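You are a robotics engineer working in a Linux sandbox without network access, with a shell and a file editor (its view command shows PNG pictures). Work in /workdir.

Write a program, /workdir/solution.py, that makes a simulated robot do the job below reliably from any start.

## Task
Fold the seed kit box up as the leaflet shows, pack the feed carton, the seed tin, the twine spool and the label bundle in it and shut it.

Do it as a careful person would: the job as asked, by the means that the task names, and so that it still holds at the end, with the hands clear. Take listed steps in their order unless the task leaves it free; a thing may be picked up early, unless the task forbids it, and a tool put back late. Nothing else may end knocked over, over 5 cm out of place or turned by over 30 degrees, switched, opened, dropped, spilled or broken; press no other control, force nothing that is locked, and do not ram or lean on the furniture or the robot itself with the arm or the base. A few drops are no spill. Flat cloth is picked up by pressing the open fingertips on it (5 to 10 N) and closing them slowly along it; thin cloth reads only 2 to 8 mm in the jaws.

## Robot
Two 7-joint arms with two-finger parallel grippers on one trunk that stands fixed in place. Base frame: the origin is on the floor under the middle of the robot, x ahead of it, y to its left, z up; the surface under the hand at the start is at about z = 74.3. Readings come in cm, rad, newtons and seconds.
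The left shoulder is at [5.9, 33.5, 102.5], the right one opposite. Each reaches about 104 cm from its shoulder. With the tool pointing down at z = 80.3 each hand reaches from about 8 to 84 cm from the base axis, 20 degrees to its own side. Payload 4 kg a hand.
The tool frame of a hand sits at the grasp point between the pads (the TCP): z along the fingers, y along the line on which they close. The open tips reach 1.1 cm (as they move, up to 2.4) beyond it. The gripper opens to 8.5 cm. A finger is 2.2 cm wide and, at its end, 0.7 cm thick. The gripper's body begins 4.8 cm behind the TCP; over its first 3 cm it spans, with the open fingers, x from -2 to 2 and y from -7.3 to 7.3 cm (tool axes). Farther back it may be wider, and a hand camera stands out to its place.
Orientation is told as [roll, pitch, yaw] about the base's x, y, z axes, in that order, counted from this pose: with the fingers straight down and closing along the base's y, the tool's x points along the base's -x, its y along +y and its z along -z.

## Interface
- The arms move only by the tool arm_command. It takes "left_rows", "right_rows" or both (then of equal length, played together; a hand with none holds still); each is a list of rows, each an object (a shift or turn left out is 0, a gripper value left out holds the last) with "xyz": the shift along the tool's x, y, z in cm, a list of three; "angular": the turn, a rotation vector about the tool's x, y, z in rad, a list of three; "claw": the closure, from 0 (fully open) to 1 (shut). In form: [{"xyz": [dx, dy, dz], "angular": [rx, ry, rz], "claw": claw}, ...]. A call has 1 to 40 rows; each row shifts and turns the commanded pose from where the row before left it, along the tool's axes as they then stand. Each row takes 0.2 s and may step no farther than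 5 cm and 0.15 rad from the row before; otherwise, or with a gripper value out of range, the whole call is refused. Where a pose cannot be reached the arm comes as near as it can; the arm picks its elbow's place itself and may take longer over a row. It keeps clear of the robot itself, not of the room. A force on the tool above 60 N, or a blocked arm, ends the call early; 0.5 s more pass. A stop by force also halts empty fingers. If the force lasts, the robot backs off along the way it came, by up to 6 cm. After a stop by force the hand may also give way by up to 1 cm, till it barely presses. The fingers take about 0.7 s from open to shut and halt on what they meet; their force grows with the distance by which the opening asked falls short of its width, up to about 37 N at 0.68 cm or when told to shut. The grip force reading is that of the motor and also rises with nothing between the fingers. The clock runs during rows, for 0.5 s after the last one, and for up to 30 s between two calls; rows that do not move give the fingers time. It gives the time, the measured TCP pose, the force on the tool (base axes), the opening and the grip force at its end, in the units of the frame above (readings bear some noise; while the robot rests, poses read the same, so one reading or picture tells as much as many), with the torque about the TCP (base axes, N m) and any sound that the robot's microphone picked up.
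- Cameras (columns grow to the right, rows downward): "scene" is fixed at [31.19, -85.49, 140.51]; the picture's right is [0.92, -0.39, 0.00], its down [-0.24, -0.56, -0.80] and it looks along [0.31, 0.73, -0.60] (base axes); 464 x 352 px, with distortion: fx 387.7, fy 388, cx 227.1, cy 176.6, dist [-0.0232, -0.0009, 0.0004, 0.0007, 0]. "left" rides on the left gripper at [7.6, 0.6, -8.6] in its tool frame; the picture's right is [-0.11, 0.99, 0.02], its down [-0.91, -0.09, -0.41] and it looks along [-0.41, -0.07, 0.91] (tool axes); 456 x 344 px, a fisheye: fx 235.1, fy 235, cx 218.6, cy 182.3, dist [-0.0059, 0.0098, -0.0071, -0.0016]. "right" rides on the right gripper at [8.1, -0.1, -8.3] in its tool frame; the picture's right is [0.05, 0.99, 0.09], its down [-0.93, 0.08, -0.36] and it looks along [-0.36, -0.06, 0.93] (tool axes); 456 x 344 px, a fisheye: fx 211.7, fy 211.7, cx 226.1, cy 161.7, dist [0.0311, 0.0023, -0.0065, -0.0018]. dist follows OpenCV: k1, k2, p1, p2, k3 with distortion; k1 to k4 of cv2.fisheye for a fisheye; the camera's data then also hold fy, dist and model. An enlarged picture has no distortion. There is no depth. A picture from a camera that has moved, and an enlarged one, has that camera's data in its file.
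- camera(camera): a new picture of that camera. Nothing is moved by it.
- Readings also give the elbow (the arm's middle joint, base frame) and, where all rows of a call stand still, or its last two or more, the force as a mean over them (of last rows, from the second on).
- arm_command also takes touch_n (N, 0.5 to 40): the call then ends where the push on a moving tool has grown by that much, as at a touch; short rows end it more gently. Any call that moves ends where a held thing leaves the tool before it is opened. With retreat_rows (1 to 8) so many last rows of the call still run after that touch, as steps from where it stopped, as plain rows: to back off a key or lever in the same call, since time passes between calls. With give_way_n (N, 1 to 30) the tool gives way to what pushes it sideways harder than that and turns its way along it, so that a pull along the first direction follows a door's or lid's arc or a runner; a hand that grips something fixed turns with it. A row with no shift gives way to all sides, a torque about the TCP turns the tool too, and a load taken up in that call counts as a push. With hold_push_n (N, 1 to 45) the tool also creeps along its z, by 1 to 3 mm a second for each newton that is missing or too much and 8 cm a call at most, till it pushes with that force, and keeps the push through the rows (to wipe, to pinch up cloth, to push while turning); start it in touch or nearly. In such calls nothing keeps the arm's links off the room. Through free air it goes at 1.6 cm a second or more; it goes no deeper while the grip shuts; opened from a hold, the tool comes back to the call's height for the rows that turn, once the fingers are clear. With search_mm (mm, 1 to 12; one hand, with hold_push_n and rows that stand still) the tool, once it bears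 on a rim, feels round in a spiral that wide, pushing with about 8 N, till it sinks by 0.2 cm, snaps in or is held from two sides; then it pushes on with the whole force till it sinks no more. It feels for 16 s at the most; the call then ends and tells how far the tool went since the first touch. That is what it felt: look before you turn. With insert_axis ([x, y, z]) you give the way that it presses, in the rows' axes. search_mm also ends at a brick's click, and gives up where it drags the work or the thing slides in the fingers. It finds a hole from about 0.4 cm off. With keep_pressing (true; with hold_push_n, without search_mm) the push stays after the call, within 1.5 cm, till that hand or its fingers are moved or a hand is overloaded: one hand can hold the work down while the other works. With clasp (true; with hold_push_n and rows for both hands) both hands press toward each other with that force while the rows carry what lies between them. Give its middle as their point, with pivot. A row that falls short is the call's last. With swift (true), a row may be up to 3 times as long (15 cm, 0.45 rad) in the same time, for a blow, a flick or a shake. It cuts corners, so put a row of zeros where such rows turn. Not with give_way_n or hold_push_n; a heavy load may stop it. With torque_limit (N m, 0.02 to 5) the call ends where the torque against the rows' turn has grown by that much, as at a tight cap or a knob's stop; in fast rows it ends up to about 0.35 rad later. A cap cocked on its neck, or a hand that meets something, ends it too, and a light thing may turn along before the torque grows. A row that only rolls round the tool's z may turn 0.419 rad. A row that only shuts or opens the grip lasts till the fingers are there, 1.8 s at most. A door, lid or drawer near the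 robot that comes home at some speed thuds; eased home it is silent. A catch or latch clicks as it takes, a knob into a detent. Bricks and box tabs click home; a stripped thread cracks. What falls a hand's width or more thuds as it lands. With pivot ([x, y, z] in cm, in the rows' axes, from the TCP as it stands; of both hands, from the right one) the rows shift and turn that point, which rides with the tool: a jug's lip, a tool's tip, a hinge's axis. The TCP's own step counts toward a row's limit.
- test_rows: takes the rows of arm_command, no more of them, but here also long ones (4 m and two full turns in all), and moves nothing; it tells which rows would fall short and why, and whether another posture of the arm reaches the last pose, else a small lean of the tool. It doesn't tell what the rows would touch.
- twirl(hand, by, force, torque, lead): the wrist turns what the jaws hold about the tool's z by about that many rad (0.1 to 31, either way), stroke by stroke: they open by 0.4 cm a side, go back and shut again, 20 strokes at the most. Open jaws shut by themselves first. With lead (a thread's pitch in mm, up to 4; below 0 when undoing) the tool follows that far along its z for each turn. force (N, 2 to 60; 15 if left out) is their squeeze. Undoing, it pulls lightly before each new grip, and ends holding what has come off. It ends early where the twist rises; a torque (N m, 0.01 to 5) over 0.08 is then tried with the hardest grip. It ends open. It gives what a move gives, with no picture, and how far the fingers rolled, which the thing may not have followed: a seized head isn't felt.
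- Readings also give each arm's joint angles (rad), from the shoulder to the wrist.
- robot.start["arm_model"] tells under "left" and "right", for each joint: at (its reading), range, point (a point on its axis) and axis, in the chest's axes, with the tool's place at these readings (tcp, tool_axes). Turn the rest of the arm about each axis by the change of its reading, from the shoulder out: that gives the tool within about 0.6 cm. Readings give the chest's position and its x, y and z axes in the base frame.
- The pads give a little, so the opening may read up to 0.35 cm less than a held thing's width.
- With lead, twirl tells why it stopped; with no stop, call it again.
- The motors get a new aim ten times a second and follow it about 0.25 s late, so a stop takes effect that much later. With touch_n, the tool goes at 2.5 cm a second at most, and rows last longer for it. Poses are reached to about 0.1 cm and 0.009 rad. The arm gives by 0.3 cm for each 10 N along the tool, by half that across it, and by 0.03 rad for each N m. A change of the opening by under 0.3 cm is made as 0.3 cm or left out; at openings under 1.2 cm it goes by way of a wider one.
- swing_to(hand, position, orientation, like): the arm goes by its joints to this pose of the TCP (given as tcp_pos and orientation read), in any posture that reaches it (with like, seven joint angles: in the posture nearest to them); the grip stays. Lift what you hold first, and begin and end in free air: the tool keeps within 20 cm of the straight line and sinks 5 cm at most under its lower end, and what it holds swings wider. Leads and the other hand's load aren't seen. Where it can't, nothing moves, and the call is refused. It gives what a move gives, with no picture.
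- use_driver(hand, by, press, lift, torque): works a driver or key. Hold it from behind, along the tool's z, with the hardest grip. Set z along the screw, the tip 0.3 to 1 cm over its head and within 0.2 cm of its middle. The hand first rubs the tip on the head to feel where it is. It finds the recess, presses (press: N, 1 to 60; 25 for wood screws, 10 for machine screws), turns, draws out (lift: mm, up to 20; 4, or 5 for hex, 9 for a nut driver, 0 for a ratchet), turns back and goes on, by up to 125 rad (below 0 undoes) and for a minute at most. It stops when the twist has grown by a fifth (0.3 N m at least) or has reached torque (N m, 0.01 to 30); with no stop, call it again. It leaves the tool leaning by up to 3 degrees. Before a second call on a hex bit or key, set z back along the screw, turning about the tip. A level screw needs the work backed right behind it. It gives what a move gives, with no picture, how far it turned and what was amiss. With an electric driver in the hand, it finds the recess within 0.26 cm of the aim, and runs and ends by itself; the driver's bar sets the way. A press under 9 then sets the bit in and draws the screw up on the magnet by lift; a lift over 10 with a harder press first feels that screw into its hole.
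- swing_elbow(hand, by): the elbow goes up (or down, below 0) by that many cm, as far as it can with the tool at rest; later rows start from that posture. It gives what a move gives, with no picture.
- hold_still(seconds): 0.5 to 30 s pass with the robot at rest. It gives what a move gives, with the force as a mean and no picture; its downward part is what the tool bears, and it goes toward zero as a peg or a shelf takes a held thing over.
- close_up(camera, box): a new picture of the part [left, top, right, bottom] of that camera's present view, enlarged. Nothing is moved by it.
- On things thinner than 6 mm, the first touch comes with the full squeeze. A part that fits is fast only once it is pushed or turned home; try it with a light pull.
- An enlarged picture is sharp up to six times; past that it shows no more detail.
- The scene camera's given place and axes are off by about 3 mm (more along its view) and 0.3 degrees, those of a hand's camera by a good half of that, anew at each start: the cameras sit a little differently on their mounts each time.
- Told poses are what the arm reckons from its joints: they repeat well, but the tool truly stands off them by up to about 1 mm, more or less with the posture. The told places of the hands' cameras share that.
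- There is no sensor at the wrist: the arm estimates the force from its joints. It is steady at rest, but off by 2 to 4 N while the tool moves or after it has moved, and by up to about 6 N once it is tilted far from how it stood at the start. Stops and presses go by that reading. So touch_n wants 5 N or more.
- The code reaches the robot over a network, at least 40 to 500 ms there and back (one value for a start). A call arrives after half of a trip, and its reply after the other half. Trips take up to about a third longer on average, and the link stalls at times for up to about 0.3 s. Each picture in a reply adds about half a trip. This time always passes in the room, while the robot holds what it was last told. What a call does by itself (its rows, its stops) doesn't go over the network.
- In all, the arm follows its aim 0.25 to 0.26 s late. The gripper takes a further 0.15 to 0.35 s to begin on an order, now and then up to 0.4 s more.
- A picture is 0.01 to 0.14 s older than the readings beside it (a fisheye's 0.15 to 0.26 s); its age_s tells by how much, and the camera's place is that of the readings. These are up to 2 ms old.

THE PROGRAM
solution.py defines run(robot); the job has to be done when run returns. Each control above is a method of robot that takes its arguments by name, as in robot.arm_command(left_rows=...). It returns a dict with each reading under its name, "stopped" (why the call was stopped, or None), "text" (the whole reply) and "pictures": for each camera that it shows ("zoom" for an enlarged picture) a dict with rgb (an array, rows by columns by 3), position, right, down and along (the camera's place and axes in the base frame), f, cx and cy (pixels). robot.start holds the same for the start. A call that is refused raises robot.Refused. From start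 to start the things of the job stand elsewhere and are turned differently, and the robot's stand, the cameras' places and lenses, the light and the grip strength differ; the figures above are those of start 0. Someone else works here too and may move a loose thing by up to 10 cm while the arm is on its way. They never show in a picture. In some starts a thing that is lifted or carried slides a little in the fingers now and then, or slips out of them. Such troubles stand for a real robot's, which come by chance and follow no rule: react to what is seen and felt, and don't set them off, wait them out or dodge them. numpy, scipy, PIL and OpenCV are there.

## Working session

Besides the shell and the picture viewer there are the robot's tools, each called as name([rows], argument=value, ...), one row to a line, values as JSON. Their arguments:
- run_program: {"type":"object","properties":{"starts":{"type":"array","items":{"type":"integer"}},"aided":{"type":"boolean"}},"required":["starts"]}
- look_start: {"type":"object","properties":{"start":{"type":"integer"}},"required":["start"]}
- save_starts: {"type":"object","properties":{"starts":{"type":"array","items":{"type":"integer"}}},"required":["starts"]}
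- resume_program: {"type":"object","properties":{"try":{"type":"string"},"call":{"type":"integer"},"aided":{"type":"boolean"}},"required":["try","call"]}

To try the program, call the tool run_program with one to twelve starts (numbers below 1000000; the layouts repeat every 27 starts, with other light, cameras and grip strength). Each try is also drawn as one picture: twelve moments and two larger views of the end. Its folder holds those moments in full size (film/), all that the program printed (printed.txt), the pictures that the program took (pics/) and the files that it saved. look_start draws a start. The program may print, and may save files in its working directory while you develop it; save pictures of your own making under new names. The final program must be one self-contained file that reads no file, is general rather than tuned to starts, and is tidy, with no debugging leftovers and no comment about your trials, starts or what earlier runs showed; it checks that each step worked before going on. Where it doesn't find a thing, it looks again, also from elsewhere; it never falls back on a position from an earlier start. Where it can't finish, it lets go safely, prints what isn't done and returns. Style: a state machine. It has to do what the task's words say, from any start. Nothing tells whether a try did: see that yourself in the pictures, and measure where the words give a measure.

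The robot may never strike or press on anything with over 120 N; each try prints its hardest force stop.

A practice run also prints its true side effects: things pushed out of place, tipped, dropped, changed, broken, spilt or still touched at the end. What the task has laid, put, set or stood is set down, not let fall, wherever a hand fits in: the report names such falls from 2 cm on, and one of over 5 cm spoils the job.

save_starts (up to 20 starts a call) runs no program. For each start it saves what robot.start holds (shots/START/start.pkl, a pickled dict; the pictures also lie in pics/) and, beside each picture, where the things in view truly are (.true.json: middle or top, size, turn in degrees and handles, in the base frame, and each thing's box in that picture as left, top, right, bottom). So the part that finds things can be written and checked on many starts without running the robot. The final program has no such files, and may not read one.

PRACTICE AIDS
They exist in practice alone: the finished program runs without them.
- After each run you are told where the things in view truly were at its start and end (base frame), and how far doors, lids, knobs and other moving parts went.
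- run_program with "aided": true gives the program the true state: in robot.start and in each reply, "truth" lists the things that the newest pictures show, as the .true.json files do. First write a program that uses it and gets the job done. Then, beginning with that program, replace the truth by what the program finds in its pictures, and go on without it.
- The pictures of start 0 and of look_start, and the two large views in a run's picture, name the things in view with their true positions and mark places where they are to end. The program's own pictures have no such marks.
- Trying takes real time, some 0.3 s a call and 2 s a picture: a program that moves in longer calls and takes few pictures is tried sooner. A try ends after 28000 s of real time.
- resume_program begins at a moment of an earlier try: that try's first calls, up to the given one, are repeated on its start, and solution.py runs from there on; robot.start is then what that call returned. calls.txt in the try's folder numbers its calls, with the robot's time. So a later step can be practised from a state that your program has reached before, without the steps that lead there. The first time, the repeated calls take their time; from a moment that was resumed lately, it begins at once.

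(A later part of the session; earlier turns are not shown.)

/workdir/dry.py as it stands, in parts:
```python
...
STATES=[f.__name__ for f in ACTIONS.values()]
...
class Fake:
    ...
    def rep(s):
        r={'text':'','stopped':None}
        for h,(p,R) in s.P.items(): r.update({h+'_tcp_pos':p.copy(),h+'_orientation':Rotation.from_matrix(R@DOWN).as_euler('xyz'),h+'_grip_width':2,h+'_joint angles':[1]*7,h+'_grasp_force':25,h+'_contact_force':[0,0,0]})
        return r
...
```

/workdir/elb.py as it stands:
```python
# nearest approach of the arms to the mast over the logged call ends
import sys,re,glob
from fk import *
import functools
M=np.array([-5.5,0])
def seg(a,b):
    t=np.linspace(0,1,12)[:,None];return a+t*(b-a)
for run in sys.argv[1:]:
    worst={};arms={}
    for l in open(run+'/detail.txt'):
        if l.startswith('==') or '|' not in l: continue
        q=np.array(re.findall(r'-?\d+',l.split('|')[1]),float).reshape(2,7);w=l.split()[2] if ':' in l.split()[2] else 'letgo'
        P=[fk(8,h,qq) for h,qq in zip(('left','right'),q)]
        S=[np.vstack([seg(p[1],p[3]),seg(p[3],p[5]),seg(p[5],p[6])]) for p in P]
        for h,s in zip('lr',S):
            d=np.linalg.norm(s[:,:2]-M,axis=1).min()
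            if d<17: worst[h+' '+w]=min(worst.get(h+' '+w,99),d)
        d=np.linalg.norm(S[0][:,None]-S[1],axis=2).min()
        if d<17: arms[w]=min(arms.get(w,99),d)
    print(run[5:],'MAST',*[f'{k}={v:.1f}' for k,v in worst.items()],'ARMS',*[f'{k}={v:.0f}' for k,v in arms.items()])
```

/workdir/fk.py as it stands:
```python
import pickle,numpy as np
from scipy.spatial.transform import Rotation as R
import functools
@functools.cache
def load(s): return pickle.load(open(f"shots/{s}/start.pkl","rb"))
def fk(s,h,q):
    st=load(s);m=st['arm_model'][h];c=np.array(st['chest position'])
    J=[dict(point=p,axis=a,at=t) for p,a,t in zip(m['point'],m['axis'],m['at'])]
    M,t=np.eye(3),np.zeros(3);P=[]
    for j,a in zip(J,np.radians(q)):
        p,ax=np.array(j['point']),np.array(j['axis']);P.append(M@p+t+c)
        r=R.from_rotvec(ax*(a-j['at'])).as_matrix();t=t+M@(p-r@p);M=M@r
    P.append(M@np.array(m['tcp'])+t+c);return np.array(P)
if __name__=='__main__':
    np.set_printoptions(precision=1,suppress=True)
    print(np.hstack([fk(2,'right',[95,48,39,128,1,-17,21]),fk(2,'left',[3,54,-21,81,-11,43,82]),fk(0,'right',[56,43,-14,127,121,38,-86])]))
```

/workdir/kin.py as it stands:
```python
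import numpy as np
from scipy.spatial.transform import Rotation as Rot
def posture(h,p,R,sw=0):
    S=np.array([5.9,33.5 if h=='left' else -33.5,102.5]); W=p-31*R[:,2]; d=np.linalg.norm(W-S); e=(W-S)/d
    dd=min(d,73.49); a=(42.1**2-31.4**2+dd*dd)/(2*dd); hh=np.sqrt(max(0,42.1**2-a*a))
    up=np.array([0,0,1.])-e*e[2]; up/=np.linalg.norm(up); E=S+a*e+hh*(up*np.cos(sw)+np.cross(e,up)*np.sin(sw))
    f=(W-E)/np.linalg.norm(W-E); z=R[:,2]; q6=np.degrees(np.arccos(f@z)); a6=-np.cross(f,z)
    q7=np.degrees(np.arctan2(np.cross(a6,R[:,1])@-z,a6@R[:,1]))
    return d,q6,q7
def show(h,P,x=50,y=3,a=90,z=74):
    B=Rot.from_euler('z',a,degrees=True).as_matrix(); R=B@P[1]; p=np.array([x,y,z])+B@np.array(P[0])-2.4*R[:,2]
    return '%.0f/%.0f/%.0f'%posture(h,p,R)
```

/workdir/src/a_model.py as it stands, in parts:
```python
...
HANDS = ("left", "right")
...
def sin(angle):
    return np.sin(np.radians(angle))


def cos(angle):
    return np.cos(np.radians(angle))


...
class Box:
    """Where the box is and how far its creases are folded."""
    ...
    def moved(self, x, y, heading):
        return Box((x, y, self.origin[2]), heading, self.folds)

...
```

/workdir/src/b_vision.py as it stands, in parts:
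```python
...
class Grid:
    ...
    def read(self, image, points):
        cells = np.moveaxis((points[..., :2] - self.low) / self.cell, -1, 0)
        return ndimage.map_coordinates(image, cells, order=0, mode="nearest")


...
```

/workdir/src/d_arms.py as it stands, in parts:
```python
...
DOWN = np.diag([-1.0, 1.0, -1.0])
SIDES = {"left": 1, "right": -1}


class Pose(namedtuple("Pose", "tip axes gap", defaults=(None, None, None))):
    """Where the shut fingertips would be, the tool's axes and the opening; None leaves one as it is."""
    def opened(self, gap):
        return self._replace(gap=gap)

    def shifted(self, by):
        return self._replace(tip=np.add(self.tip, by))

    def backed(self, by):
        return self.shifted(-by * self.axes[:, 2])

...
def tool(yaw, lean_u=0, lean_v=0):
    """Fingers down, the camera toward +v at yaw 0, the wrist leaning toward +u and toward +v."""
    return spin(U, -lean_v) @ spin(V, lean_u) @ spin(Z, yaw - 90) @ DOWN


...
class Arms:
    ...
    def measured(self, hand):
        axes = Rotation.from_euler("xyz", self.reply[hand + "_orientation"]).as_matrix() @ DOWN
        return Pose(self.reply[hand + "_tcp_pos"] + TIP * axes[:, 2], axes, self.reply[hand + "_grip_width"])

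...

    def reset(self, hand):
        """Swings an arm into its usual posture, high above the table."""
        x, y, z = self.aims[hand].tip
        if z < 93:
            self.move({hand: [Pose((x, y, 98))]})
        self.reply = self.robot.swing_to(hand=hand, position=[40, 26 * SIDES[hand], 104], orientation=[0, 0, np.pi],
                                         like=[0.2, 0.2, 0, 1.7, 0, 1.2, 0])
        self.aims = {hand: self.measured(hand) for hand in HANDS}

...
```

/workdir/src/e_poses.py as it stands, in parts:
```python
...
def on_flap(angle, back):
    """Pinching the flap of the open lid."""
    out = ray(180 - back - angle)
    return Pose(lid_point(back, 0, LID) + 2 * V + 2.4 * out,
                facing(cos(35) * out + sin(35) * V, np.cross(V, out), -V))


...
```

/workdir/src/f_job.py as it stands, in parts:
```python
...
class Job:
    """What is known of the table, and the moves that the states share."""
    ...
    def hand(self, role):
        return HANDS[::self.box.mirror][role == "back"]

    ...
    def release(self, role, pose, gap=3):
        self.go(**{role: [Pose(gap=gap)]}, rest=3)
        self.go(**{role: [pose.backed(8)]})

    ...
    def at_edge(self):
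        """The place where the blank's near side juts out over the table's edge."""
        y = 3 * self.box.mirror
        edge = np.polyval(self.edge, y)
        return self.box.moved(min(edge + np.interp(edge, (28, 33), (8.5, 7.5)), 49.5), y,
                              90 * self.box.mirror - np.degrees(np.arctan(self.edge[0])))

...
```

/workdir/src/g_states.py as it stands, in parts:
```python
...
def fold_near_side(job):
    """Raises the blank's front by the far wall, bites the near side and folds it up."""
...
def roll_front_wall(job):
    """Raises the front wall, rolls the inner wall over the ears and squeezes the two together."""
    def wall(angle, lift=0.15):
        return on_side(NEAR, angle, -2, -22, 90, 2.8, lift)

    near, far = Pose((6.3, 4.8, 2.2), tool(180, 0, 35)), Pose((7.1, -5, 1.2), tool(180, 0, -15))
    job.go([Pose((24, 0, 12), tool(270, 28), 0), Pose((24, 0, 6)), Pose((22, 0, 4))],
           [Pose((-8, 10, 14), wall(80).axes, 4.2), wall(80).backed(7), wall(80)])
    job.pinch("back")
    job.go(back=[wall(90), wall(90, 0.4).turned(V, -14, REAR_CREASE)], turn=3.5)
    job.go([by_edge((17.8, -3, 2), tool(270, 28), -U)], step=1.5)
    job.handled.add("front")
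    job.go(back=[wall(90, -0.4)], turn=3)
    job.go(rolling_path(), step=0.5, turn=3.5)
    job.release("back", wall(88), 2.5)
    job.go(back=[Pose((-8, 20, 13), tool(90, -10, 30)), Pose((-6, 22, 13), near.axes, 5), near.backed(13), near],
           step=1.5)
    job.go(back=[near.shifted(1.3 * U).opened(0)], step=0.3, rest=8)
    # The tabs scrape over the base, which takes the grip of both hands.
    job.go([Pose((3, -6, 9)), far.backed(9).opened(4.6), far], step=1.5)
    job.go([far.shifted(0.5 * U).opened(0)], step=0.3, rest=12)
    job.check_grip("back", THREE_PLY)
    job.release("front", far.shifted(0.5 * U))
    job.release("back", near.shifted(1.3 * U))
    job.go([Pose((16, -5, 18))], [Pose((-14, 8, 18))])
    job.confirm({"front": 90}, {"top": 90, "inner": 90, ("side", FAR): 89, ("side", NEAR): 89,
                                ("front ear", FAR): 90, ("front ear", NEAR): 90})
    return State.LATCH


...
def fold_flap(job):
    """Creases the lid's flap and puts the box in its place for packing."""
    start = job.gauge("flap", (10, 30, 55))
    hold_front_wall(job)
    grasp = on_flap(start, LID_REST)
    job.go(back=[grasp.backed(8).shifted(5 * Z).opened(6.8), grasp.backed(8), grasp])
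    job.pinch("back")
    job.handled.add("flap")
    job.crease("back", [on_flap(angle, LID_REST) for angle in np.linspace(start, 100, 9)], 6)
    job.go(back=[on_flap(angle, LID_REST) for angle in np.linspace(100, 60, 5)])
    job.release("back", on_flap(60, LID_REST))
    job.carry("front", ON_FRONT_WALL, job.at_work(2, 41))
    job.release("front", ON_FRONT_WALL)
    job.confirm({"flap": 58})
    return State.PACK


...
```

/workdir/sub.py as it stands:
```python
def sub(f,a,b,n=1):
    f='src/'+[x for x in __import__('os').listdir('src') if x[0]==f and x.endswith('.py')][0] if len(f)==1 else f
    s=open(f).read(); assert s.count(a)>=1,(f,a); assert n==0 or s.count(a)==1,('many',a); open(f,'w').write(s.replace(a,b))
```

```bash
cd /workdir && for r in 052_start32 058_start18 058_start8; do echo "-- $r"; grep fold_near_side runs/$r/detail.txt | grep -v '^==' | grep -v 'came\|hold' | sed -E 's/ arm_ fold_near_side//; s/ l \[.* r (\[[^]]*\]).*\| \[[^]]*\]/ \1/; s/  +/ /g' | uniq -f5 | cut -c1-120; done; echo; grep roll_front runs/058_start8/detail.txt | grep -v '^==' | grep -v 'came\|hold' | sed -E 's/ arm_ roll_front_wall//; s/ l \[.* r (\[[^]]*\]).*\| \[[^]]*\]/ \1/; s/  +/ /g' | cut -c1-120; sed -n 1213,1231p solution.py
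```

```text
-- 052_start32
82:1074 [-12. 11.9 15.9] [ 10 23 -36 106 16 56 -9]
86:1082 [ 3.8 13. 2.4] [ 46 50 -26 139 145 61 -112]
87:1083 [ 3.8 13. 2.4] [ 45 50 -26 139 145 61 -112]
88:1083 [ 3.8 13. 2.4] [ 46 50 -26 139 145 60 -111]
89:1084 [ 4.1 11.6 2.7] [ 54 42 -18 127 117 39 -82]
90:1085 [ 4. 11.2 2.7] [ 55 42 -17 127 118 40 -84]
91:1087 [ 4. 11.3 2.7] [ 55 42 -17 127 118 39 -83]
92:1087 [ 4. 11.3 2.7] [ 55 42 -17 127 118 39 -84]
93:1088 [ 4. 11.3 2.7] [ 55 42 -17 127 118 39 -83]
94:1089 [4. 7.6 2.5] [ 10 82 -60 51 19 88 37]
96:1090 [ 4. 10.1 3.1] [ 26 42 -34 111 56 23 -8]
98:1091 [ 2. 11.6 10.8] [ 17 33 -46 111 45 33 2]
99:1092 [-22. -0.1 24. ] [-16 31 -55 85 26 77 49]
102:1092 [-22. -0. 24.] [ -4 25 -32 85 14 74 -30]
103 swin fold_near_side:1092 [-21.9 -0. 24. ] [ -4 25 -32 85 14 74 -30]
104 swin fold_near_side:1092 [-21.9 -0. 24. ] [ 5 23 -19 86 8 73 -25]
-- 058_start18
63:1144 [-11.9 11.9 15.9] [ 18 21 -26 105 11 56 -4]
64:1145 [-11.9 11.9 15.9] [ 18 22 -26 105 11 56 -4]
67:1152 [ 3.8 12.9 2.4] [ 53 47 -14 139 150 55 -120]
69:1153 [ 3.8 13.1 2.5] [ 54 47 -14 139 150 56 -120]
70:1154 [ 4.1 11.7 2.6] [ 66 40 0 127 124 29 -93]
71:1155 [ 4.1 11.2 2.7] [ 66 40 0 127 124 29 -92]
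72:1157 [ 4. 11.2 2.7] [ 66 40 0 127 124 30 -93]
75:1159 [4. 7.6 2.4] [ 36 71 23 52 129 -100 -107]
77:1160 [ 4.1 10.1 3.2] [ 69 39 30 112 122 -25 -84]
78:1161 [ 4. 10.1 3.2] [ 69 39 30 112 122 -26 -85]
79:1161 [ 1.9 11.5 10.8] [ 78 30 42 113 134 -34 -95]
80:1162 [ 2. 11.5 23.1] [ 89 20 55 101 151 -52 -111]
81 swin fold_near_side:1162 [-29. 9.4 26.7] [ 17 6 6 101 -1 72 -11]
82:1162 [-22. 0.1 23.9] [ 6 23 -17 85 7 73 66]
85:1162 [-22. 0.1 23.9] [ 19 22 1 85 -1 73 -17]
86 swin fold_near_side:1162 [-22. 0.1 23.9] [ 19 22 1 85 -1 73 -17]
-- 058_start8
107:1144 [-12. 12.1 16. ] [ 26 21 -16 107 7 53 0]
109:1146 [-11.9 12.1 15.9] [ 26 21 -16 107 7 53 0]
111:1152 [ 3.8 13.1 2.3] [ 93 55 39 141 4 -47 7]
113:1154 [ 4.1 11.6 2.6] [ 94 47 38 128 2 -16 21]
114:1155 [ 4. 11.3 2.7] [ 94 48 38 128 2 -17 21]
118:1159 [4. 7.6 2.4] [ 17 75 -34 52 -5 86 50]
120:1160 [ 4. 10.2 3.1] [ 42 38 -9 112 14 13 29]
121:1161 [ 4. 10.2 3. ] [ 43 38 -9 112 14 13 29]
122:1161 [ 2. 11.5 10.7] [ 37 28 -15 113 12 23 32]
123:1162 [-21.9 0. 23.9] [12 22 -8 87 3 71 69]
126:1162 [-22. 0. 23.9] [ 25 22 10 88 -4 71 -14]
127 swin fold_near_side:1162 [-22. -0. 23.9] [ 25 22 10 88 -4 71 -14]

175:1205 [-2. 10.2 2.9] [ 15 40 -32 125 -76 -8 -48]
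176:1207 [-2.1 10.2 2.9] [ 15 40 -32 125 -75 -8 -48]
177:1208 [-3.1 9.8 4.5] [ 9 40 -17 124 -82 22 -33]
178:1209 [-3.1 9.8 4.5] [ 9 40 -17 124 -82 22 -33]
179:1211 [-2.3 9.7 3. ] [ 33 37 1 117 -58 23 -69]
180:1212 [-2.2 9.6 2.9] [ 33 37 2 117 -57 23 -70]
181:1212 [-2.1 9.6 2.9] [ 33 37 2 117 -57 23 -70]
182:1213 [-2.1 9.5 2.9] [ 33 37 2 117 -57 23 -70]
183:1213 [-5.1 10.1 10.3] [ 37 25 10 119 -47 32 -79]
184:1214 [6.3 5.7 3.3] [ 90 50 36 105 18 17 -86]
185:1214 [6.3 4.9 2.1] [ 89 52 36 105 18 16 -86]
186:1216 [7.5 4.9 2.4] [ 88 52 35 102 18 19 -85]
187:1218 [7.6 4.8 2.4] [ 88 52 35 102 18 18 -85]
188:1219 [7.6 4.8 2.4] [ 88 52 35 102 18 18 -85]
189:1221 [7.6 4.8 2.4] [ 88 52 35 102 18 18 -85]
190:1221 [7.6 4.9 2.4] [ 88 52 35 102 18 18 -85]
191:1222 [7.6 4.9 2.4] [ 88 52 35 102 18 18 -85]
192:1222 [7.5 9.5 8.8] [ 95 43 36 104 20 27 -87]
193:1223 [-14.1 8.1 18.1] [104 15 61 133 39 19 -83]
194:1224 [-22. -0. 24.1] [19 21 2 88 -1 70 73]
197:1224 [-22. -0. 24.] [ 33 22 22 89 -8 71 -10]
198 swin roll_front_wall:1224 [-22. -0. 24.] [ 32 22 22 89 -8 71 -10]
199 swin roll_front_wall:1224 [-22. -0. 24.] [ 32 22 22 89 -8 71 -10]
    job.release("back", wall(88), 2.5)
    job.go(back=[Pose((-8, 20, 13), tool(90, -10, 30)), Pose((-6, 22, 13), near.axes, 5), near.backed(13), near],
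           step=1.5)
    job.go(back=[near.shifted(1.3 * U).opened(0)], step=0.3, rest=8)
    # The tabs scrape over the base, which takes the grip of both hands.
    job.go([Pose((3, -6, 9)), far.backed(9).opened(4.6), far], step=1.5)
    job.go([far.shifted(0.5 * U).opened(0)], step=0.3, rest=12)
    job.check_grip("back", THREE_PLY)
    job.release("front", far.shifted(0.5 * U))
    job.release("back", near.shifted(1.3 * U))
    job.go([Pose((16, -5, 18))], [Pose((-14, 8, 18))])
    job.confirm({"front": 90}, {"top": 90, "inner": 90, ("side", FAR): 89, ("side", NEAR): 89,
                                ("front ear", FAR): 90, ("front ear", NEAR): 90})
    return State.LATCH


def latch(job):
    """Presses on the wall's top until both tabs have clicked into their slots."""
    for v in (0, 5, -5):
```

```bash
cd /workdir && cat > ik.py <<'E'
# offline least-motion IK, to see where the elbows go
import numpy as np,cv2
from fk import load
def rod(v): return cv2.Rodrigues(v)[0]
class Arm:
    def __init__(s,h,q):
        st=load(8);m=st['arm_model'][h];s.c=np.array(st['chest position']);s.p=np.array(m['point']);s.a=np.array(m['axis']);s.at=np.array(m['at']);s.tcp=np.array(m['tcp']);s.R0=np.array(m['tool_axes']).T;s.q=np.radians(q)
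    def fk(s):
        M,t=np.eye(3),np.zeros(3);P=[];A=[]
        for p,ax,a in zip(s.p,s.a,s.q-s.at):
            P.append(M@p+t+s.c);A.append(M@ax);r=rod(ax*a);t=t+M@(p-r@p);M=M@r
        return np.array(P),np.array(A),M@s.tcp+t+s.c,M@s.R0
    def go(s,p,R,W=np.ones(7)):
        for i in range(40):
            P,A,t,M=s.fk();e=np.r_[(p-t)/100,cv2.Rodrigues(R@M.T)[0].ravel()*.3]
            n=np.linalg.norm(e)
            if n<3e-4: break
            J=np.vstack([np.cross(A,t-P).T/100,A.T*.3])*W;dq=W*(J.T@np.linalg.solve(J@J.T+1e-5*np.eye(6),e*min(1,.012/n)))
            s.q=s.q+dq
        s.P=P
E
cat > e3.py <<'E'
from dry import *
from ik import Arm
np.set_printoptions(precision=0,suppress=True,linewidth=200)
class Fake2(Fake):
    W=np.ones(7)
    def __init__(s,st,q):
        s.A={h:Arm(h,qq) for h,qq in zip(HANDS,q)};Fake.__init__(s,st);s.log=[]
        s.P={h:list(a.fk()[2:]) for h,a in s.A.items()};s.start={**st,**s.rep()}
    def rep(s):
        r=Fake.rep(s)
        for h,a in s.A.items(): r[h+'_joint angles']=a.q
        return r
    def swing_to(s,hand,position,orientation,like):
        a=s.A[hand];a.q=np.array(like,float);s.P[hand]=[np.array(position,float),Rotation.from_euler('xyz',orientation).as_matrix()@DOWN]
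        for _ in range(4): a.go(*s.P[hand])
        return s.rep()
    def arm_command(s,**k):
        fr=sys._getframe()
        while fr.f_code.co_name not in STATES+['setup']: fr=fr.f_back
        m=g=99;q7=0;t=np.linspace(0,1,8)[:,None]
        for i in range(max(len(k.get(h+'_rows',[])) for h in HANDS)):
            S=[]
            for h in HANDS:
                rows=k.get(h+'_rows',[]);P=s.P[h]
                if i<len(rows): r=rows[i];P[0]=P[0]+P[1]@r['xyz'];P[1]=P[1]@Rotation.from_rotvec(r['angular']).as_matrix()
                s.A[h].go(*P,s.W);p=s.A[h].P;q7=max(q7,abs(np.degrees(s.A[h].q[6])))
                S.append(np.vstack([p[a]+t*(p[b]-p[a]) for a,b in((1,3),(3,5),(5,6))]));m=min(m,np.linalg.norm(S[-1][:,:2]-(-5.5,0),axis=1).min())
            g=min(g,np.linalg.norm(S[0][:,None]-S[1],axis=2).min())
        s.log.append((fr.f_code.co_name,fr.f_lineno,round(m),round(g),round(q7),*[np.degrees(a.q).round().astype(int) for a in s.A.values()]))
        return s.rep()
def setup(x,ql,qr):
    global fit_box,likeliest
    f=Fake2(pickle.load(open('shots/8/start.pkl','rb')),(ql,qr));j=Job(f)
    j.edge=np.array([0,x-10.35]);j.box=Box((x,3,73.82),90,{});j.view=lambda *a:None;j.check_grip=lambda *a,**k:None;j.arms.clicks=2;j.gauge=lambda n,a:a[0]*(n in j.handled)
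    import dry;dry.fit_box=lambda v,b,*a,**k:(b,1);dry.likeliest=lambda v,b:b[0]
    j.go([Pose((9,0,22),tool(180))],[Pose((-22,0,24),tool(180))]);f.log=[];return f,j
def show(f):
    last=None
    for l in f.log:
        if last is None or abs(np.r_[l[5],l[6]]-last).max()>2: print(*l[1:])
        last=np.r_[l[5],l[6]]
if __name__=='__main__':
    for qr in ([18,22,0,86,0,72,-18],[8,23,-14,86,6,73,-24]):
        f,j=setup(49,[40,26,22,85,-10,71,-17],qr);fold_near_side(j);show(f);print()
E
python3 e3.py; grep -h "^10[56] " runs/058_start8/detail.txt | cut -d'|' -f2;  grep -h "^62 " runs/058_start18/detail.txt | cut -d'|' -f2; grep -h "^174 " runs/058_start8/detail.txt | cut -d'|' -f2
```

```text
140 34 30 89 [  7  52 -14  82 -20  44  89] [ 28  20 -13 107   6  53   2]
147 35 27 85 [ 23  50  -2  73 -11  55  72] [ 28  20 -13 107   6  53   2]
148 2 27 72 [ 23  50  -2  73 -11  55  72] [106  67  61 141  25 -53 -23]
150 3 32 89 [  7  52 -14  82 -20  44  89] [105  56  57 129  44 -23 -28]
153 3 33 89 [  3  45 -13  81 -19  53  88] [105  56  57 129  44 -23 -28]
154 3 31 83 [ 25  31  24  90 -14  62   3] [105  56  57 129  44 -23 -28]
155 3 26 106 [ 25  31  24  90 -14  62   3] [  38   72   26   53  126 -100 -106]
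156 22 26 102 [ 25  31  24  90 -14  62   3] [ 71  41  33 113 116 -26 -79]
157 20 31 91 [ 25  31  24  90 -14  62   3] [ 80  31  44 114 130 -34 -91]
158 19 28 110 [ 25  31  24  90 -14  62   3] [  92   21   59  102  150  -53 -110]
158 33 31 66 [28 26  3 85 -2 69 66] [  5  23 -19  87   8  71  65]
158 33 31 59 [ 41  27  24  85 -11  70 -16] [ 18  22   0  88   0  71 -18]

140 34 30 89 [  7  52 -14  82 -20  44  89] [ 17  22 -27 107  12  54  -5]
147 35 27 85 [ 23  50  -2  73 -11  55  72] [ 17  22 -27 107  12  54  -5]
148 24 27 122 [ 23  50  -2  73 -11  55  72] [  54   49  -14  139  150   58 -122]
150 24 32 118 [  7  52 -14  82 -20  44  89] [ 66  42  -2 127 125  31 -95]
153 25 33 95 [  3  45 -13  81 -19  53  88] [ 66  42  -2 127 125  31 -95]
154 25 33 95 [ 25  31  24  90 -14  62   3] [ 66  42  -2 127 125  31 -95]
155 24 26 107 [ 25  31  24  90 -14  62   3] [  36   72   20   53  131  -98 -107]
156 24 26 104 [ 25  31  24  90 -14  62   3] [ 66  39  25 113 123 -22 -85]
157 22 31 96 [ 25  31  24  90 -14  62   3] [ 75  30  38 114 135 -31 -96]
158 21 28 114 [ 25  31  24  90 -14  62   3] [  87   19   52  102  154  -51 -114]
158 33 31 66 [28 26  3 85 -2 69 66] [  5  23 -19  87   8  71  65]
158 33 31 59 [ 41  27  24  85 -11  70 -16] [ 18  22   0  88   0  71 -18]

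 [ 35  26  14  85  -6  70 -20] [ 16  22  -3  87   1  71 -19]
 [ 35  26  14  85  -6  70 -20] [ 16  22  -3  87   1  71 -19]
 [ 43  27  28  83 -13  73 -15] [  8  23 -14  85   5  73 -23]
 [ 42  27  25  85 -12  70 -16] [ 25  22  11  88  -4  71 -13]
```

```bash
cd /workdir; cat > e4.py <<'E'
from e3 import *
from multiprocessing import Pool
def sw(q,d): return list(np.array(q)+np.array([.68,0,1,0,-.38,0,.38])*d)
def one(a):
    n,x,d=a
    f,j=setup(x,sw([26,26,0,85,0,71,-25],d+15),sw([18,22,0,86,0,72,-18],d))
    if n=='fold_far_side': j.edge=np.array([0,{41:26,49:34,54:43.6}[x]]);j.box=j.at_edge()
    globals()[n](j);L=f.log
    m=min(L,key=lambda l:l[2]);g=min(L,key=lambda l:l[3]);q=max(L,key=lambda l:l[4])
    return f'm{m[2]}@{m[1]} g{g[3]}@{g[1]} q{q[4]}@{q[1]}'
if __name__=='__main__':
  with Pool() as p:
    for n in sys.argv[1:] or ['fold_far_side','fold_near_side','fold_front_ears','fold_back_ears','roll_front_wall','raise_back_wall','fold_wings','fold_flap','shut']:
        for x in ((41,49,54) if n=='fold_far_side' else (41,54) if n=='shut' else (49,54)):
            print(n[-10:],x,*p.map(one,[(n,x,d) for d in (-22,-8,6,22)]),sep=' | ')
E
nproc; time python3 e4.py
```

```text
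2
d_far_side | 41 | m26@116 g31@116 q100@125 | m26@116 g31@116 q115@125 | m26@116 g31@116 q136@126 | m26@116 g25@125 q235@125
d_far_side | 49 | m33@116 g31@116 q94@125 | m33@116 g31@116 q107@125 | m32@116 g31@116 q122@126 | m29@120 g31@116 q154@126
d_far_side | 54 | m35@116 g31@116 q92@125 | m34@118 g31@116 q106@125 | m33@120 g31@116 q120@125 | m31@120 g31@116 q145@126
_near_side | 49 | m19@157 g26@155 q118@148 | m2@148 g26@155 q106@158 | m3@148 g26@155 q88@140 | m7@148 g25@147 q98@140
_near_side | 54 | m20@158 g26@155 q113@155 | m10@148 g26@155 q79@153 | m12@150 g26@147 q86@140 | m15@150 g25@147 q95@140
front_ears | 49 | m30@186 g23@186 q109@186 | m27@186 g23@186 q99@186 | m24@186 g23@186 q89@186 | m20@186 g23@186 q79@186
front_ears | 54 | m32@186 g23@186 q105@186 | m29@186 g23@186 q96@186 | m26@186 g23@186 q86@186 | m23@186 g23@186 q80@186
_back_ears | 49 | m31@191 g23@191 q126@191 | m28@191 g23@191 q117@191 | m25@191 g23@191 q107@191 | m21@191 g23@191 q96@191
_back_ears | 54 | m33@191 g23@191 q123@191 | m30@191 g23@191 q113@191 | m28@191 g23@191 q104@191 | m24@191 g23@191 q94@191
front_wall | 49 | m11@210 g16@210 q149@210 | m9@210 g14@210 q138@210 | m8@210 g12@210 q127@210 | m7@210 g11@210 q121@210
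front_wall | 54 | m13@210 g15@210 q138@210 | m11@210 g13@210 q127@210 | m10@210 g11@210 q116@210 | m8@210 g9@210 q105@210
_back_wall | 49 | m35@249 g26@256 q69@256 | m35@249 g26@256 q64@256 | m33@249 g26@256 q68@261 | m31@249 g26@256 q74@261
_back_wall | 54 | m35@249 g26@256 q73@256 | m35@249 g26@256 q68@256 | m34@249 g26@256 q69@261 | m32@249 g26@256 q75@261
fold_wings | 49 | m33@278 g27@278 q130@278 | m34@272 g27@278 q127@278 | m32@285 g27@278 q125@278 | m30@284 g27@278 q121@278
fold_wings | 54 | m26@278 g25@278 q287@278 | m34@272 g27@278 q128@278 | m32@285 g27@278 q126@278 | m30@284 g27@278 q122@278
fold_flap | 49 | m6@297 g23@297 q173@297 | m7@297 g23@297 q160@297 | m8@297 g22@297 q147@297 | m10@297 g20@297 q132@297
fold_flap | 54 | m12@297 g23@297 q152@297 | m14@297 g22@297 q141@297 | m15@297 g21@297 q131@297 | m17@297 g18@297 q118@297
shut | 41 | m31@339 g21@329 q85@328 | m29@339 g21@329 q79@328 | m26@339 g21@329 q80@324 | m24@339 g21@329 q82@324
shut | 54 | m35@322 g21@329 q91@328 | m34@335 g21@329 q85@328 | m32@335 g21@329 q79@328 | m31@335 g21@329 q75@342
real	0m7.302s
user	0m13.979s
sys	0m0.064s
```

```bash
cd /workdir && sed -n '140p;148p;210p;297p' src/g_states.py && cat > e5.py <<'E'
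from e4 import *
import e4,dry,itertools
SRC=open('src/g_states.py').read()
def trial(a):
    n,subs,xs=a;s=SRC
    for o,w in subs: assert o in s,o;s=s.replace(o,w)
    exec(compile(s,'g','exec'),dry.__dict__);L=[];fl=0
    for x in xs:
        for d in (-22,-5,22):
            f,j=setup(x,sw([26,26,0,85,0,71,-25],d+15),sw([18,22,0,86,0,72,-18],d))
            if n=='fold_flap': j.box=j.box.moved(51,3,105)
            getattr(dry,n)(j);L+=f.log;fl+=any(l[6][5]<0 for l in f.log)
    m=min(L,key=lambda l:l[2]);g=min(L,key=lambda l:l[3]);q=max(L,key=lambda l:l[4])
    return f'm{m[2]}@{m[1]} g{g[3]}@{g[1]} q{q[4]}@{q[1]} flips {fl}'
def many(n,variants,xs=(49,54)):
    with Pool() as p:
        for v,r in zip(variants,p.map(trial,[(n,v,xs) for v in variants])): print(r,*[w for o,w in v])
E
cat > e6.py <<'E'
from e5 import *
o='job.go(back=[bite.shifted((-2, -1, 8))'
many('fold_near_side',[[(o,f'job.go(back=[Pose((0, 12, 13), tool(260, {a}, {b})), bite.shifted((-2, -1, 8))')] for a in (-15,-5,5,15) for b in (15,30,40)])
many('fold_flap',[[]])
E
python3 e6.py
```

```text
    job.go([holder.backed(8).opened(4.2), holder], [Pose((-12, 12, 16), tool(225), 6)])
        job.go(back=[bite.shifted((-2, -1, 8)), bite.shifted(2.5 * Z), bite], step=1.5)
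    job.go(back=[Pose((-8, 20, 13), tool(90, -10, 30)), Pose((-6, 22, 13), near.axes, 5), near.backed(13), near],
    job.crease("back", [on_flap(angle, LID_REST) for angle in np.linspace(start, 100, 9)], 6)
m4@148 g24@148 q98@140 flips 6 job.go(back=[Pose((0, 12, 13), tool(260, -15, 15)), bite.shifted((-2, -1, 8))
m4@148 g24@148 q124@148 flips 5 job.go(back=[Pose((0, 12, 13), tool(260, -15, 30)), bite.shifted((-2, -1, 8))
m1@148 g24@148 q124@148 flips 5 job.go(back=[Pose((0, 12, 13), tool(260, -15, 40)), bite.shifted((-2, -1, 8))
m2@148 g19@148 q115@148 flips 5 job.go(back=[Pose((0, 12, 13), tool(260, -5, 15)), bite.shifted((-2, -1, 8))
m2@148 g22@148 q122@148 flips 4 job.go(back=[Pose((0, 12, 13), tool(260, -5, 30)), bite.shifted((-2, -1, 8))
m0@148 g23@148 q123@148 flips 5 job.go(back=[Pose((0, 12, 13), tool(260, -5, 40)), bite.shifted((-2, -1, 8))
m5@148 g15@148 q123@148 flips 4 job.go(back=[Pose((0, 12, 13), tool(260, 5, 15)), bite.shifted((-2, -1, 8))
m1@148 g17@148 q122@148 flips 4 job.go(back=[Pose((0, 12, 13), tool(260, 5, 30)), bite.shifted((-2, -1, 8))
m4@148 g19@148 q132@148 flips 4 job.go(back=[Pose((0, 12, 13), tool(260, 5, 40)), bite.shifted((-2, -1, 8))
m3@148 g10@148 q122@148 flips 4 job.go(back=[Pose((0, 12, 13), tool(260, 15, 15)), bite.shifted((-2, -1, 8))
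m1@148 g12@148 q121@148 flips 4 job.go(back=[Pose((0, 12, 13), tool(260, 15, 30)), bite.shifted((-2, -1, 8))
m4@148 g14@148 q134@148 flips 4 job.go(back=[Pose((0, 12, 13), tool(260, 15, 40)), bite.shifted((-2, -1, 8))
m10@297 g19@297 q138@299 flips 6
```

```bash
cd /workdir && cat > e6.py <<'E'
from e5 import *
def rs(d): return f'job.robot.swing_to("right",[40,-26,104],[0,0,np.pi],np.radians({[int(v) for v in np.array([11,11,0,97,0,69,-12])+np.array([.95,0,1,0,-.15,0,.1])*d]}));job.arms.reply=job.robot.rep();job.arms.aims={{h:job.arms.measured(h) for h in HANDS}}\n    '
import e5
def many(n,variants,tags,xs=(49,54)):
    with Pool() as p:
        for v,r in zip(tags,p.map(trial,[(n,v,xs) for v in variants])): print(n,v,r)
if __name__=='__main__':
    D=(-20,-35,-50,-65)
    o='job.go([holder.backed(8)';many('fold_near_side',[[(o,rs(d)+o)] for d in D],D)
    o='job.go([Pose((24, 0, 12)';many('roll_front_wall',[[(o,rs(d)+o)] for d in D],D)
    o='grasp = on_flap(start';D=(-50,-25,0,25,50);many('fold_flap',[[(o,rs(d)+o)] for d in D],D,(49,))
    f,j=setup(49,sw([26,26,0,85,0,71,-25],15),sw([18,22,0,86,0,72,-18],0));j.box=j.box.moved(51,3,105);fold_flap(j);show(f)
E
python3 e6.py;  grep fold_flap runs/058_start16/detail.txt | grep -v '^==' | grep -v 'came\|hold' | sed -E 's/ arm_ fold_flap//; s/ l \[.* r (\[[^]]*\]).*\| \[[^]]*\]/ \1/; s/  +/ /g' | cut -c1-120 | head -9
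```

```text
fold_near_side -20 m19@159 g25@148 q118@149 flips 6
fold_near_side -35 m24@149 g25@148 q111@149 flips 0
fold_near_side -50 m24@149 g25@148 q105@149 flips 0
fold_near_side -65 m24@149 g25@148 q101@149 flips 0
roll_front_wall -20 m11@211 g9@211 q151@211 flips 3
roll_front_wall -35 m12@211 g9@211 q163@211 flips 3
roll_front_wall -50 m13@211 g9@211 q173@211 flips 3
roll_front_wall -65 m13@211 g9@211 q182@211 flips 3
fold_flap -50 m10@298 g19@298 q90@303 flips 3
fold_flap -25 m31@292 g22@298 q125@300 flips 3
fold_flap 0 m15@298 g19@298 q137@300 flips 3
fold_flap 25 m16@298 g19@298 q134@300 flips 3
fold_flap 50 m19@298 g19@298 q97@298 flips 3
292 34 30 32 [ 37  42  15  98 -15  41 -30] [ 18  22   0  88   0  71 -18]
294 34 33 86 [ 37  42  15  98 -15  41 -30] [-32  44 -12 115 -76  54  86]
297 15 23 119 [ 37  42  15  98 -15  41 -30] [  86   52   58  122 -127  -16  114]
298 15 23 120 [ 37  42  15  98 -15  41 -30] [  40   21   27  127 -120    2  120]
299 34 33 138 [ 37  42  15  98 -15  41 -30] [  16    7   -5  128 -138  -15  138]
300 34 34 138 [ 33  43  11  96 -11  42 -17] [  16    7   -5  128 -138  -15  138]
301 34 34 138 [ 34  36  12  92  -9  53 -19] [  16    7   -5  128 -138  -15  138]
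302 34 31 65 [21 28 -7 82  4 70 62] [  4  25 -20  85   9  72  65]
302 34 31 58 [ 34  28  14  83  -7  71 -20] [ 17  23   0  85   0  72 -17]
236:1296 [-21.9 -0.1 24.2] [21 32 8 72 -4 77 2]
237:1296 [-21.9 -0.1 24.2] [21 32 8 72 -4 77 2]
238:1298 [-26.4 2. 14.1] [-29 44 -8 115 -78 56 88]
239:1299 [-26.5 2. 14.2] [-30 44 -8 115 -78 56 88]
240:1301 [-22.9 2. 14.4] [ 87 54 61 122 -134 -14 120]
242:1302 [-24.4 2. 15.1] [ 41 22 28 128 -122 3 121]
243:1303 [-24.2 2. 15.1] [ 42 22 29 128 -122 4 121]
244:1303 [-23.5 6.6 21.6] [ 19 7 -3 128 -136 -14 135]
245:1304 [-24.4 -8.3 21.6] [ 19 7 -3 128 -136 -14 135]
```

```bash
cd /workdir && cat > e7.py <<'E'
from e6 import *
o='job.go([Pose((24, 0, 12)'
a='Pose((-8, 20, 13), tool(90, -10, 30)), Pose((-6, 22, 13), near.axes, 5), near.backed(13), near]'
r='job.release("back", near.shifted(1.3 * U))\n    job.go([Pose((16, -5, 18))], [Pose((-14, 8, 18))])'
r2='job.go(back=[Pose(gap=3)], rest=3)\n    job.go([Pose((16, -5, 18))],[near.shifted((1.3, 0, 6)), Pose((-14, 4, 18), tool(180))])'
A=['Pose((-8, 12, 12), tool(90, -15, 20)), Pose((-8, 12, 12), tool(180, -15, 25), 5), near.shifted((0, 2, 6)), near]',
   'Pose((-10, 10, 12), tool(90, -22, 0)), Pose((-10, 10, 12), tool(180, -22, 10), 5), near.shifted((-5, 4, 8)), near.shifted((0, 1.5, 6)), near]',
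   'Pose((-8, 18, 12), tool(90, -10, 0)), Pose((-4, 20, 12), tool(180, 0, 10), 5), near.shifted((0, 1.5, 6)), near]']
for w in A:
    D=(None,-25,-45);many('roll_front_wall',[[(a,w),(r,r2)]+([(o,rs(d)+o)] if d else []) for d in D],D)
print(trial(('roll_front_wall',[(a,A[2]),(r,r2),(o,rs(-45)+o)],(49,))))
f,j=setup(49,sw([26,26,0,85,0,71,-25],15),sw([18,22,0,86,0,72,-18],0));dry.roll_front_wall(j);show(f)
E
python3 e7.py
```

```text
roll_front_wall None m8@210 g10@210 q118@210 flips 2
roll_front_wall -25 m14@211 g10@211 q123@211 flips 3
roll_front_wall -45 m16@211 g10@211 q136@211 flips 3
roll_front_wall None m5@210 g10@210 q103@214 flips 2
roll_front_wall -25 m13@211 g10@211 q103@202 flips 3
roll_front_wall -45 m19@211 g10@211 q116@202 flips 3
roll_front_wall None m13@210 g10@210 q122@210 flips 2
roll_front_wall -25 m22@211 g10@211 q125@211 flips 3
roll_front_wall -45 m26@211 g10@211 q132@211 flips 3
m26@211 g10@211 q132@211 flips 3
202 34 40 116 [  5  42  22 109 -55  54 -34] [  23   37  -20  125   -9   -2 -116]
205 35 39 116 [  5  42  22 109 -55  54 -34] [  -9   50  -46  122   -7    4 -103]
206 35 41 103 [  8  47  20 104 -58  53 -38] [  -9   50  -46  122   -7    4 -103]
208 35 37 114 [  8  47  20 104 -58  53 -38] [  15   42  -25  115   -9   14 -114]
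209 35 27 114 [ 15  42  15 103 -65  57 -45] [  15   42  -25  115   -9   14 -114]
209 34 22 114 [ 37  56  30  75 -37  72 -90] [  15   42  -25  115   -9   14 -114]
210 34 23 114 [ 37  56  30  75 -37  72 -90] [   9   29  -28  117  -10   23 -113]
211 26 14 132 [ 37  56  30  75 -37  72 -90] [  63   48   -4  103   72   36 -129]
215 26 15 127 [ 28  57  13  68 -17  70 -12] [  63   49   -5  101   71   38 -127]
218 26 18 127 [ 27  54  14  60 -16  82 -13] [  63   49   -5  101   71   38 -127]
220 26 19 125 [ 21  43  15  66 -12  88  -6] [  5  29 -36  94  19  63 -47]
221 34 31 63 [23 26 -4 85  2 69 63] [-18  34 -60  86  30  77  46]
221 34 31 56 [ 37  26  17  85  -8  70 -19] [ -7  26 -37  87  16  73 -33]
```

```bash
cd /workdir && python3 - <<'E'
from sub import sub
sub('d','''    def reset(self, hand):
        """Swings an arm into its usual posture, high above the table."""''','''    def reset(self, hand, splay=0):
        """Swings an arm into its usual posture high above the table, the elbow this far outward."""''')
sub('d','like=[0.2, 0.2, 0, 1.7, 0, 1.2, 0])','like=np.radians([11 - splay, 11, -splay, 97, 0, 69, -10]).tolist())')
sub('d','''SIDES = {"left": 1, "right": -1}
''','''SIDES = {"left": 1, "right": -1}
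SPLAY = 40                            # keeps the elbow off the mast while the wrist leans toward the robot
''')
sub('g','''    job.go([holder.backed(8).opened(4.2), holder],''','''    job.arms.reset(job.hand("back"), SPLAY)
    job.go([holder.backed(8).opened(4.2), holder],''')
sub('g','''    job.go([Pose((24, 0, 12)''','''    job.arms.reset(job.hand("back"), SPLAY)
    job.go([Pose((24, 0, 12)''')
sub('g','''    job.go(back=[Pose((-8, 20, 13), tool(90, -10, 30)), Pose((-6, 22, 13), near.axes, 5), near.backed(13), near],
           step=1.5)''','''    job.go(back=[Pose((-8, 18, 12), tool(90, -10)), Pose((-4, 20, 12), tool(180, 0, 10), 5),
                 near.shifted((0, 1.5, 6)), near], step=1.5)''')
E
cat > e7.py <<'E'
from e6 import *
import e6
def per(n,subs,ln,head=90):
    s=SRC
    for o,w in subs: assert o in s,o;s=s.replace(o,w)
    exec(compile(s,'g','exec'),dry.__dict__);out=[]
    for sp in (30,40,50):
        dry.SPLAY=sp
        for x in (49,51.5,54.3):
            f,j=setup(x,sw([26,26,0,85,0,71,-25],22),sw([18,22,0,86,0,72,-18],0));getattr(dry,n)(j);L=f.log
            out.append(f'{min(l[2] for l in L)}/{min(l[3] for l in L)}/{max(l[4] for l in L)}')
    print(*out)
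a='Pose((-4, 20, 12), tool(180, 0, 10), 5),\n                 near.shifted((0, 1.5, 6)), near]'
for w in (a,'Pose((-4, 20, 12), tool(180, 0, 10), 5),near.backed(9), near]','Pose((-6, 22, 12), tool(180, 0, 15), 5),near.backed(9), near]','Pose((-6, 22, 12), tool(180, -10, 20), 5),near.backed(10), near]','Pose((-6, 22, 13), tool(180, 0, 20), 5),near.backed(11), near]'):
    per('roll_front_wall',[(a,w)],0)
per('fold_near_side',[],0)
P=open('src/e_poses.py').read()
for t in (45,35,25,15,5):
    exec(P.replace('cos(35) * out + sin(35) * V',f'cos({t}) * out + sin({t}) * V'),dry.__dict__);out=[]
    for d in (-25,-12,0,12,25):
        f,j=setup(49,sw([26,26,0,85,0,71,-25],d+15),sw([18,22,0,86,0,72,-18],d));j.box=j.box.moved(51,3,105);dry.fold_flap(j);L=f.log
        out.append(f'{min(l[2] for l in L)}/{min(l[3] for l in L)}/{max(l[4] for l in L)}')
    print('flap',t,*out)
E
python3 e7.py
```

```text
22/13/127 23/12/124 24/11/121 24/13/130 25/12/127 26/11/125 25/13/133 26/12/131 27/11/128
22/13/127 23/12/124 24/11/121 24/13/130 25/12/127 26/11/125 25/13/133 26/12/131 28/11/128
23/13/127 24/12/124 25/11/121 24/13/130 25/12/127 26/11/125 24/13/133 26/12/131 28/11/128
22/12/127 23/12/124 24/11/121 22/12/130 24/12/127 26/11/125 22/12/133 25/12/131 27/11/128
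21/12/127 24/12/124 25/11/121 21/12/130 24/12/127 26/11/125 21/12/133 24/12/131 27/11/128
24/26/113 27/26/110 29/26/107 24/26/109 27/26/105 29/26/101 24/26/105 27/26/101 29/26/97
flap 45 17/26/277 13/26/274 12/24/270 11/22/267 11/20/263
flap 35 10/23/94 35/23/125 15/23/138 15/21/137 15/18/136
flap 25 18/18/72 16/18/76 15/18/79 14/17/82 13/16/85
flap 15 29/13/63 26/13/69 23/12/73 20/12/77 18/11/81
flap 5 32/8/59 30/8/66 28/8/70 25/8/75 23/8/79
```

```bash
cd /workdir && python3 elb.py runs/05[128]_* | sed -E 's/[lr] (fold_near_side|roll_front_wall):[0-9]+=[0-9.]+ ?//g; s/roll_front_wall:[0-9]+=/fw/g' | cut -c1-150; cat > e8.py <<'E'
exec(open('e7.py').read().split("a='Pose")[0])
o='''    job.arms.reset(job.hand("back"), SPLAY)
    job.go([Pose((24, 0, 12)'''
for s in (0,20,40): per('roll_front_wall',[(o,f'    job.arms.reset(job.hand("front"), {s})\n'+o)],0)
E
python3 e8.py
```

```text
051_start1 MAST r fold_flap:1213=9.7 ARMS slide:1005=11 letgo=11 slide:1006=13 fw15 fw14 fw17 fw15
051_start11 MAST r fold_flap:1213=14.1 ARMS slide:1009=15 fw14 fw13 fw16 fw16 fw16 fw15
051_start12 MAST ARMS slide:1005=15 slide:1006=14 slide:1009=15 slide:1010=12 fw17 fw16 fw16
051_start14 MAST r fold_flap:1213=13.5 ARMS slide:1005=14 letgo=13 slide:1006=14 slide:1009=16 slide:1010=15 fw16 fw17
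051_start3 MAST r fold_flap:1213=9.7 ARMS slide:1010=17 fw14 fw14 fw16 fw16 fw16 fw15
051_start4 MAST r fold_flap:1213=16.2 ARMS slide:1009=13 fw16
051_start6 MAST r fold_flap:1213=10.3 ARMS slide:1009=14 fw14 fw14 fw16 fw16 fw17 fw15
051_start9 MAST r fold_flap:1213=13.5 ARMS slide:1005=15 slide:1006=14 slide:1009=17 slide:1010=16 fw16 fw15 fw17 fw16
052_start17 MAST ARMS fw15 fw14 fw16 fw16 fw16 fw15
052_start32 MAST r letgo=11.2 r fold_flap:1231=10.3 ARMS fw14 fw13 fw15 fw16 letgo=10 fw16 fw15
052_start35 MAST r letgo=10.0 ARMS fw14 fw13 fw16 fw16 letgo=10 fw16 fw15
052_start37 MAST r fold_flap:1231=13.5 ARMS
052_start39 MAST r fold_flap:1231=10.3 ARMS fw14 fw14 fw15 fw16 fw16 fw14
052_start40 MAST r fold_flap:1231=10.3 ARMS fw14 fw13 fw16 fw16 fw16 fw15
052_start42 MAST r fold_flap:1231=14.1 ARMS slide:1022=15 slide:1023=14 fw17
052_start43 MAST r fold_flap:1231=14.1 ARMS fw17
052_start45 MAST r fold_flap:1231=10.3 ARMS fw15 fw14 fw16 fw16 fw16 fw15
052_start46 MAST ARMS
058_start10 MAST r fold_flap:1301=13.6 ARMS fw16
058_start15 MAST r fold_flap:1301=14.1 ARMS slide:1092=13 slide:1093=13 fw17
058_start16 MAST r fold_flap:1301=14.1 ARMS fw14 fw13 fw16 fw16 fw16 fw15
058_start18 MAST r fold_flap:1301=10.3 ARMS fw15 fw14 fw17 fw17 fw17 fw16
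058_start46 MAST ARMS fw17
058_start54 MAST r letgo=10.1 ARMS fw17
058_start61 MAST l fold_flap:1301=14.1 ARMS fw15 fw14 fw16 fw17 fw17 fw15
058_start8 MAST ARMS fw14 fw13 fw16 fw16 fw16 fw15
22/16/127 23/15/124 24/14/121 24/16/130 25/15/127 26/14/125 25/16/133 26/15/131 27/14/128
22/18/127 23/17/124 24/16/121 24/18/130 25/17/127 26/16/125 25/18/133 26/17/131 27/16/128
22/19/127 23/19/124 24/18/121 24/19/130 25/19/127 26/18/125 25/19/133 26/19/131 27/18/128
```

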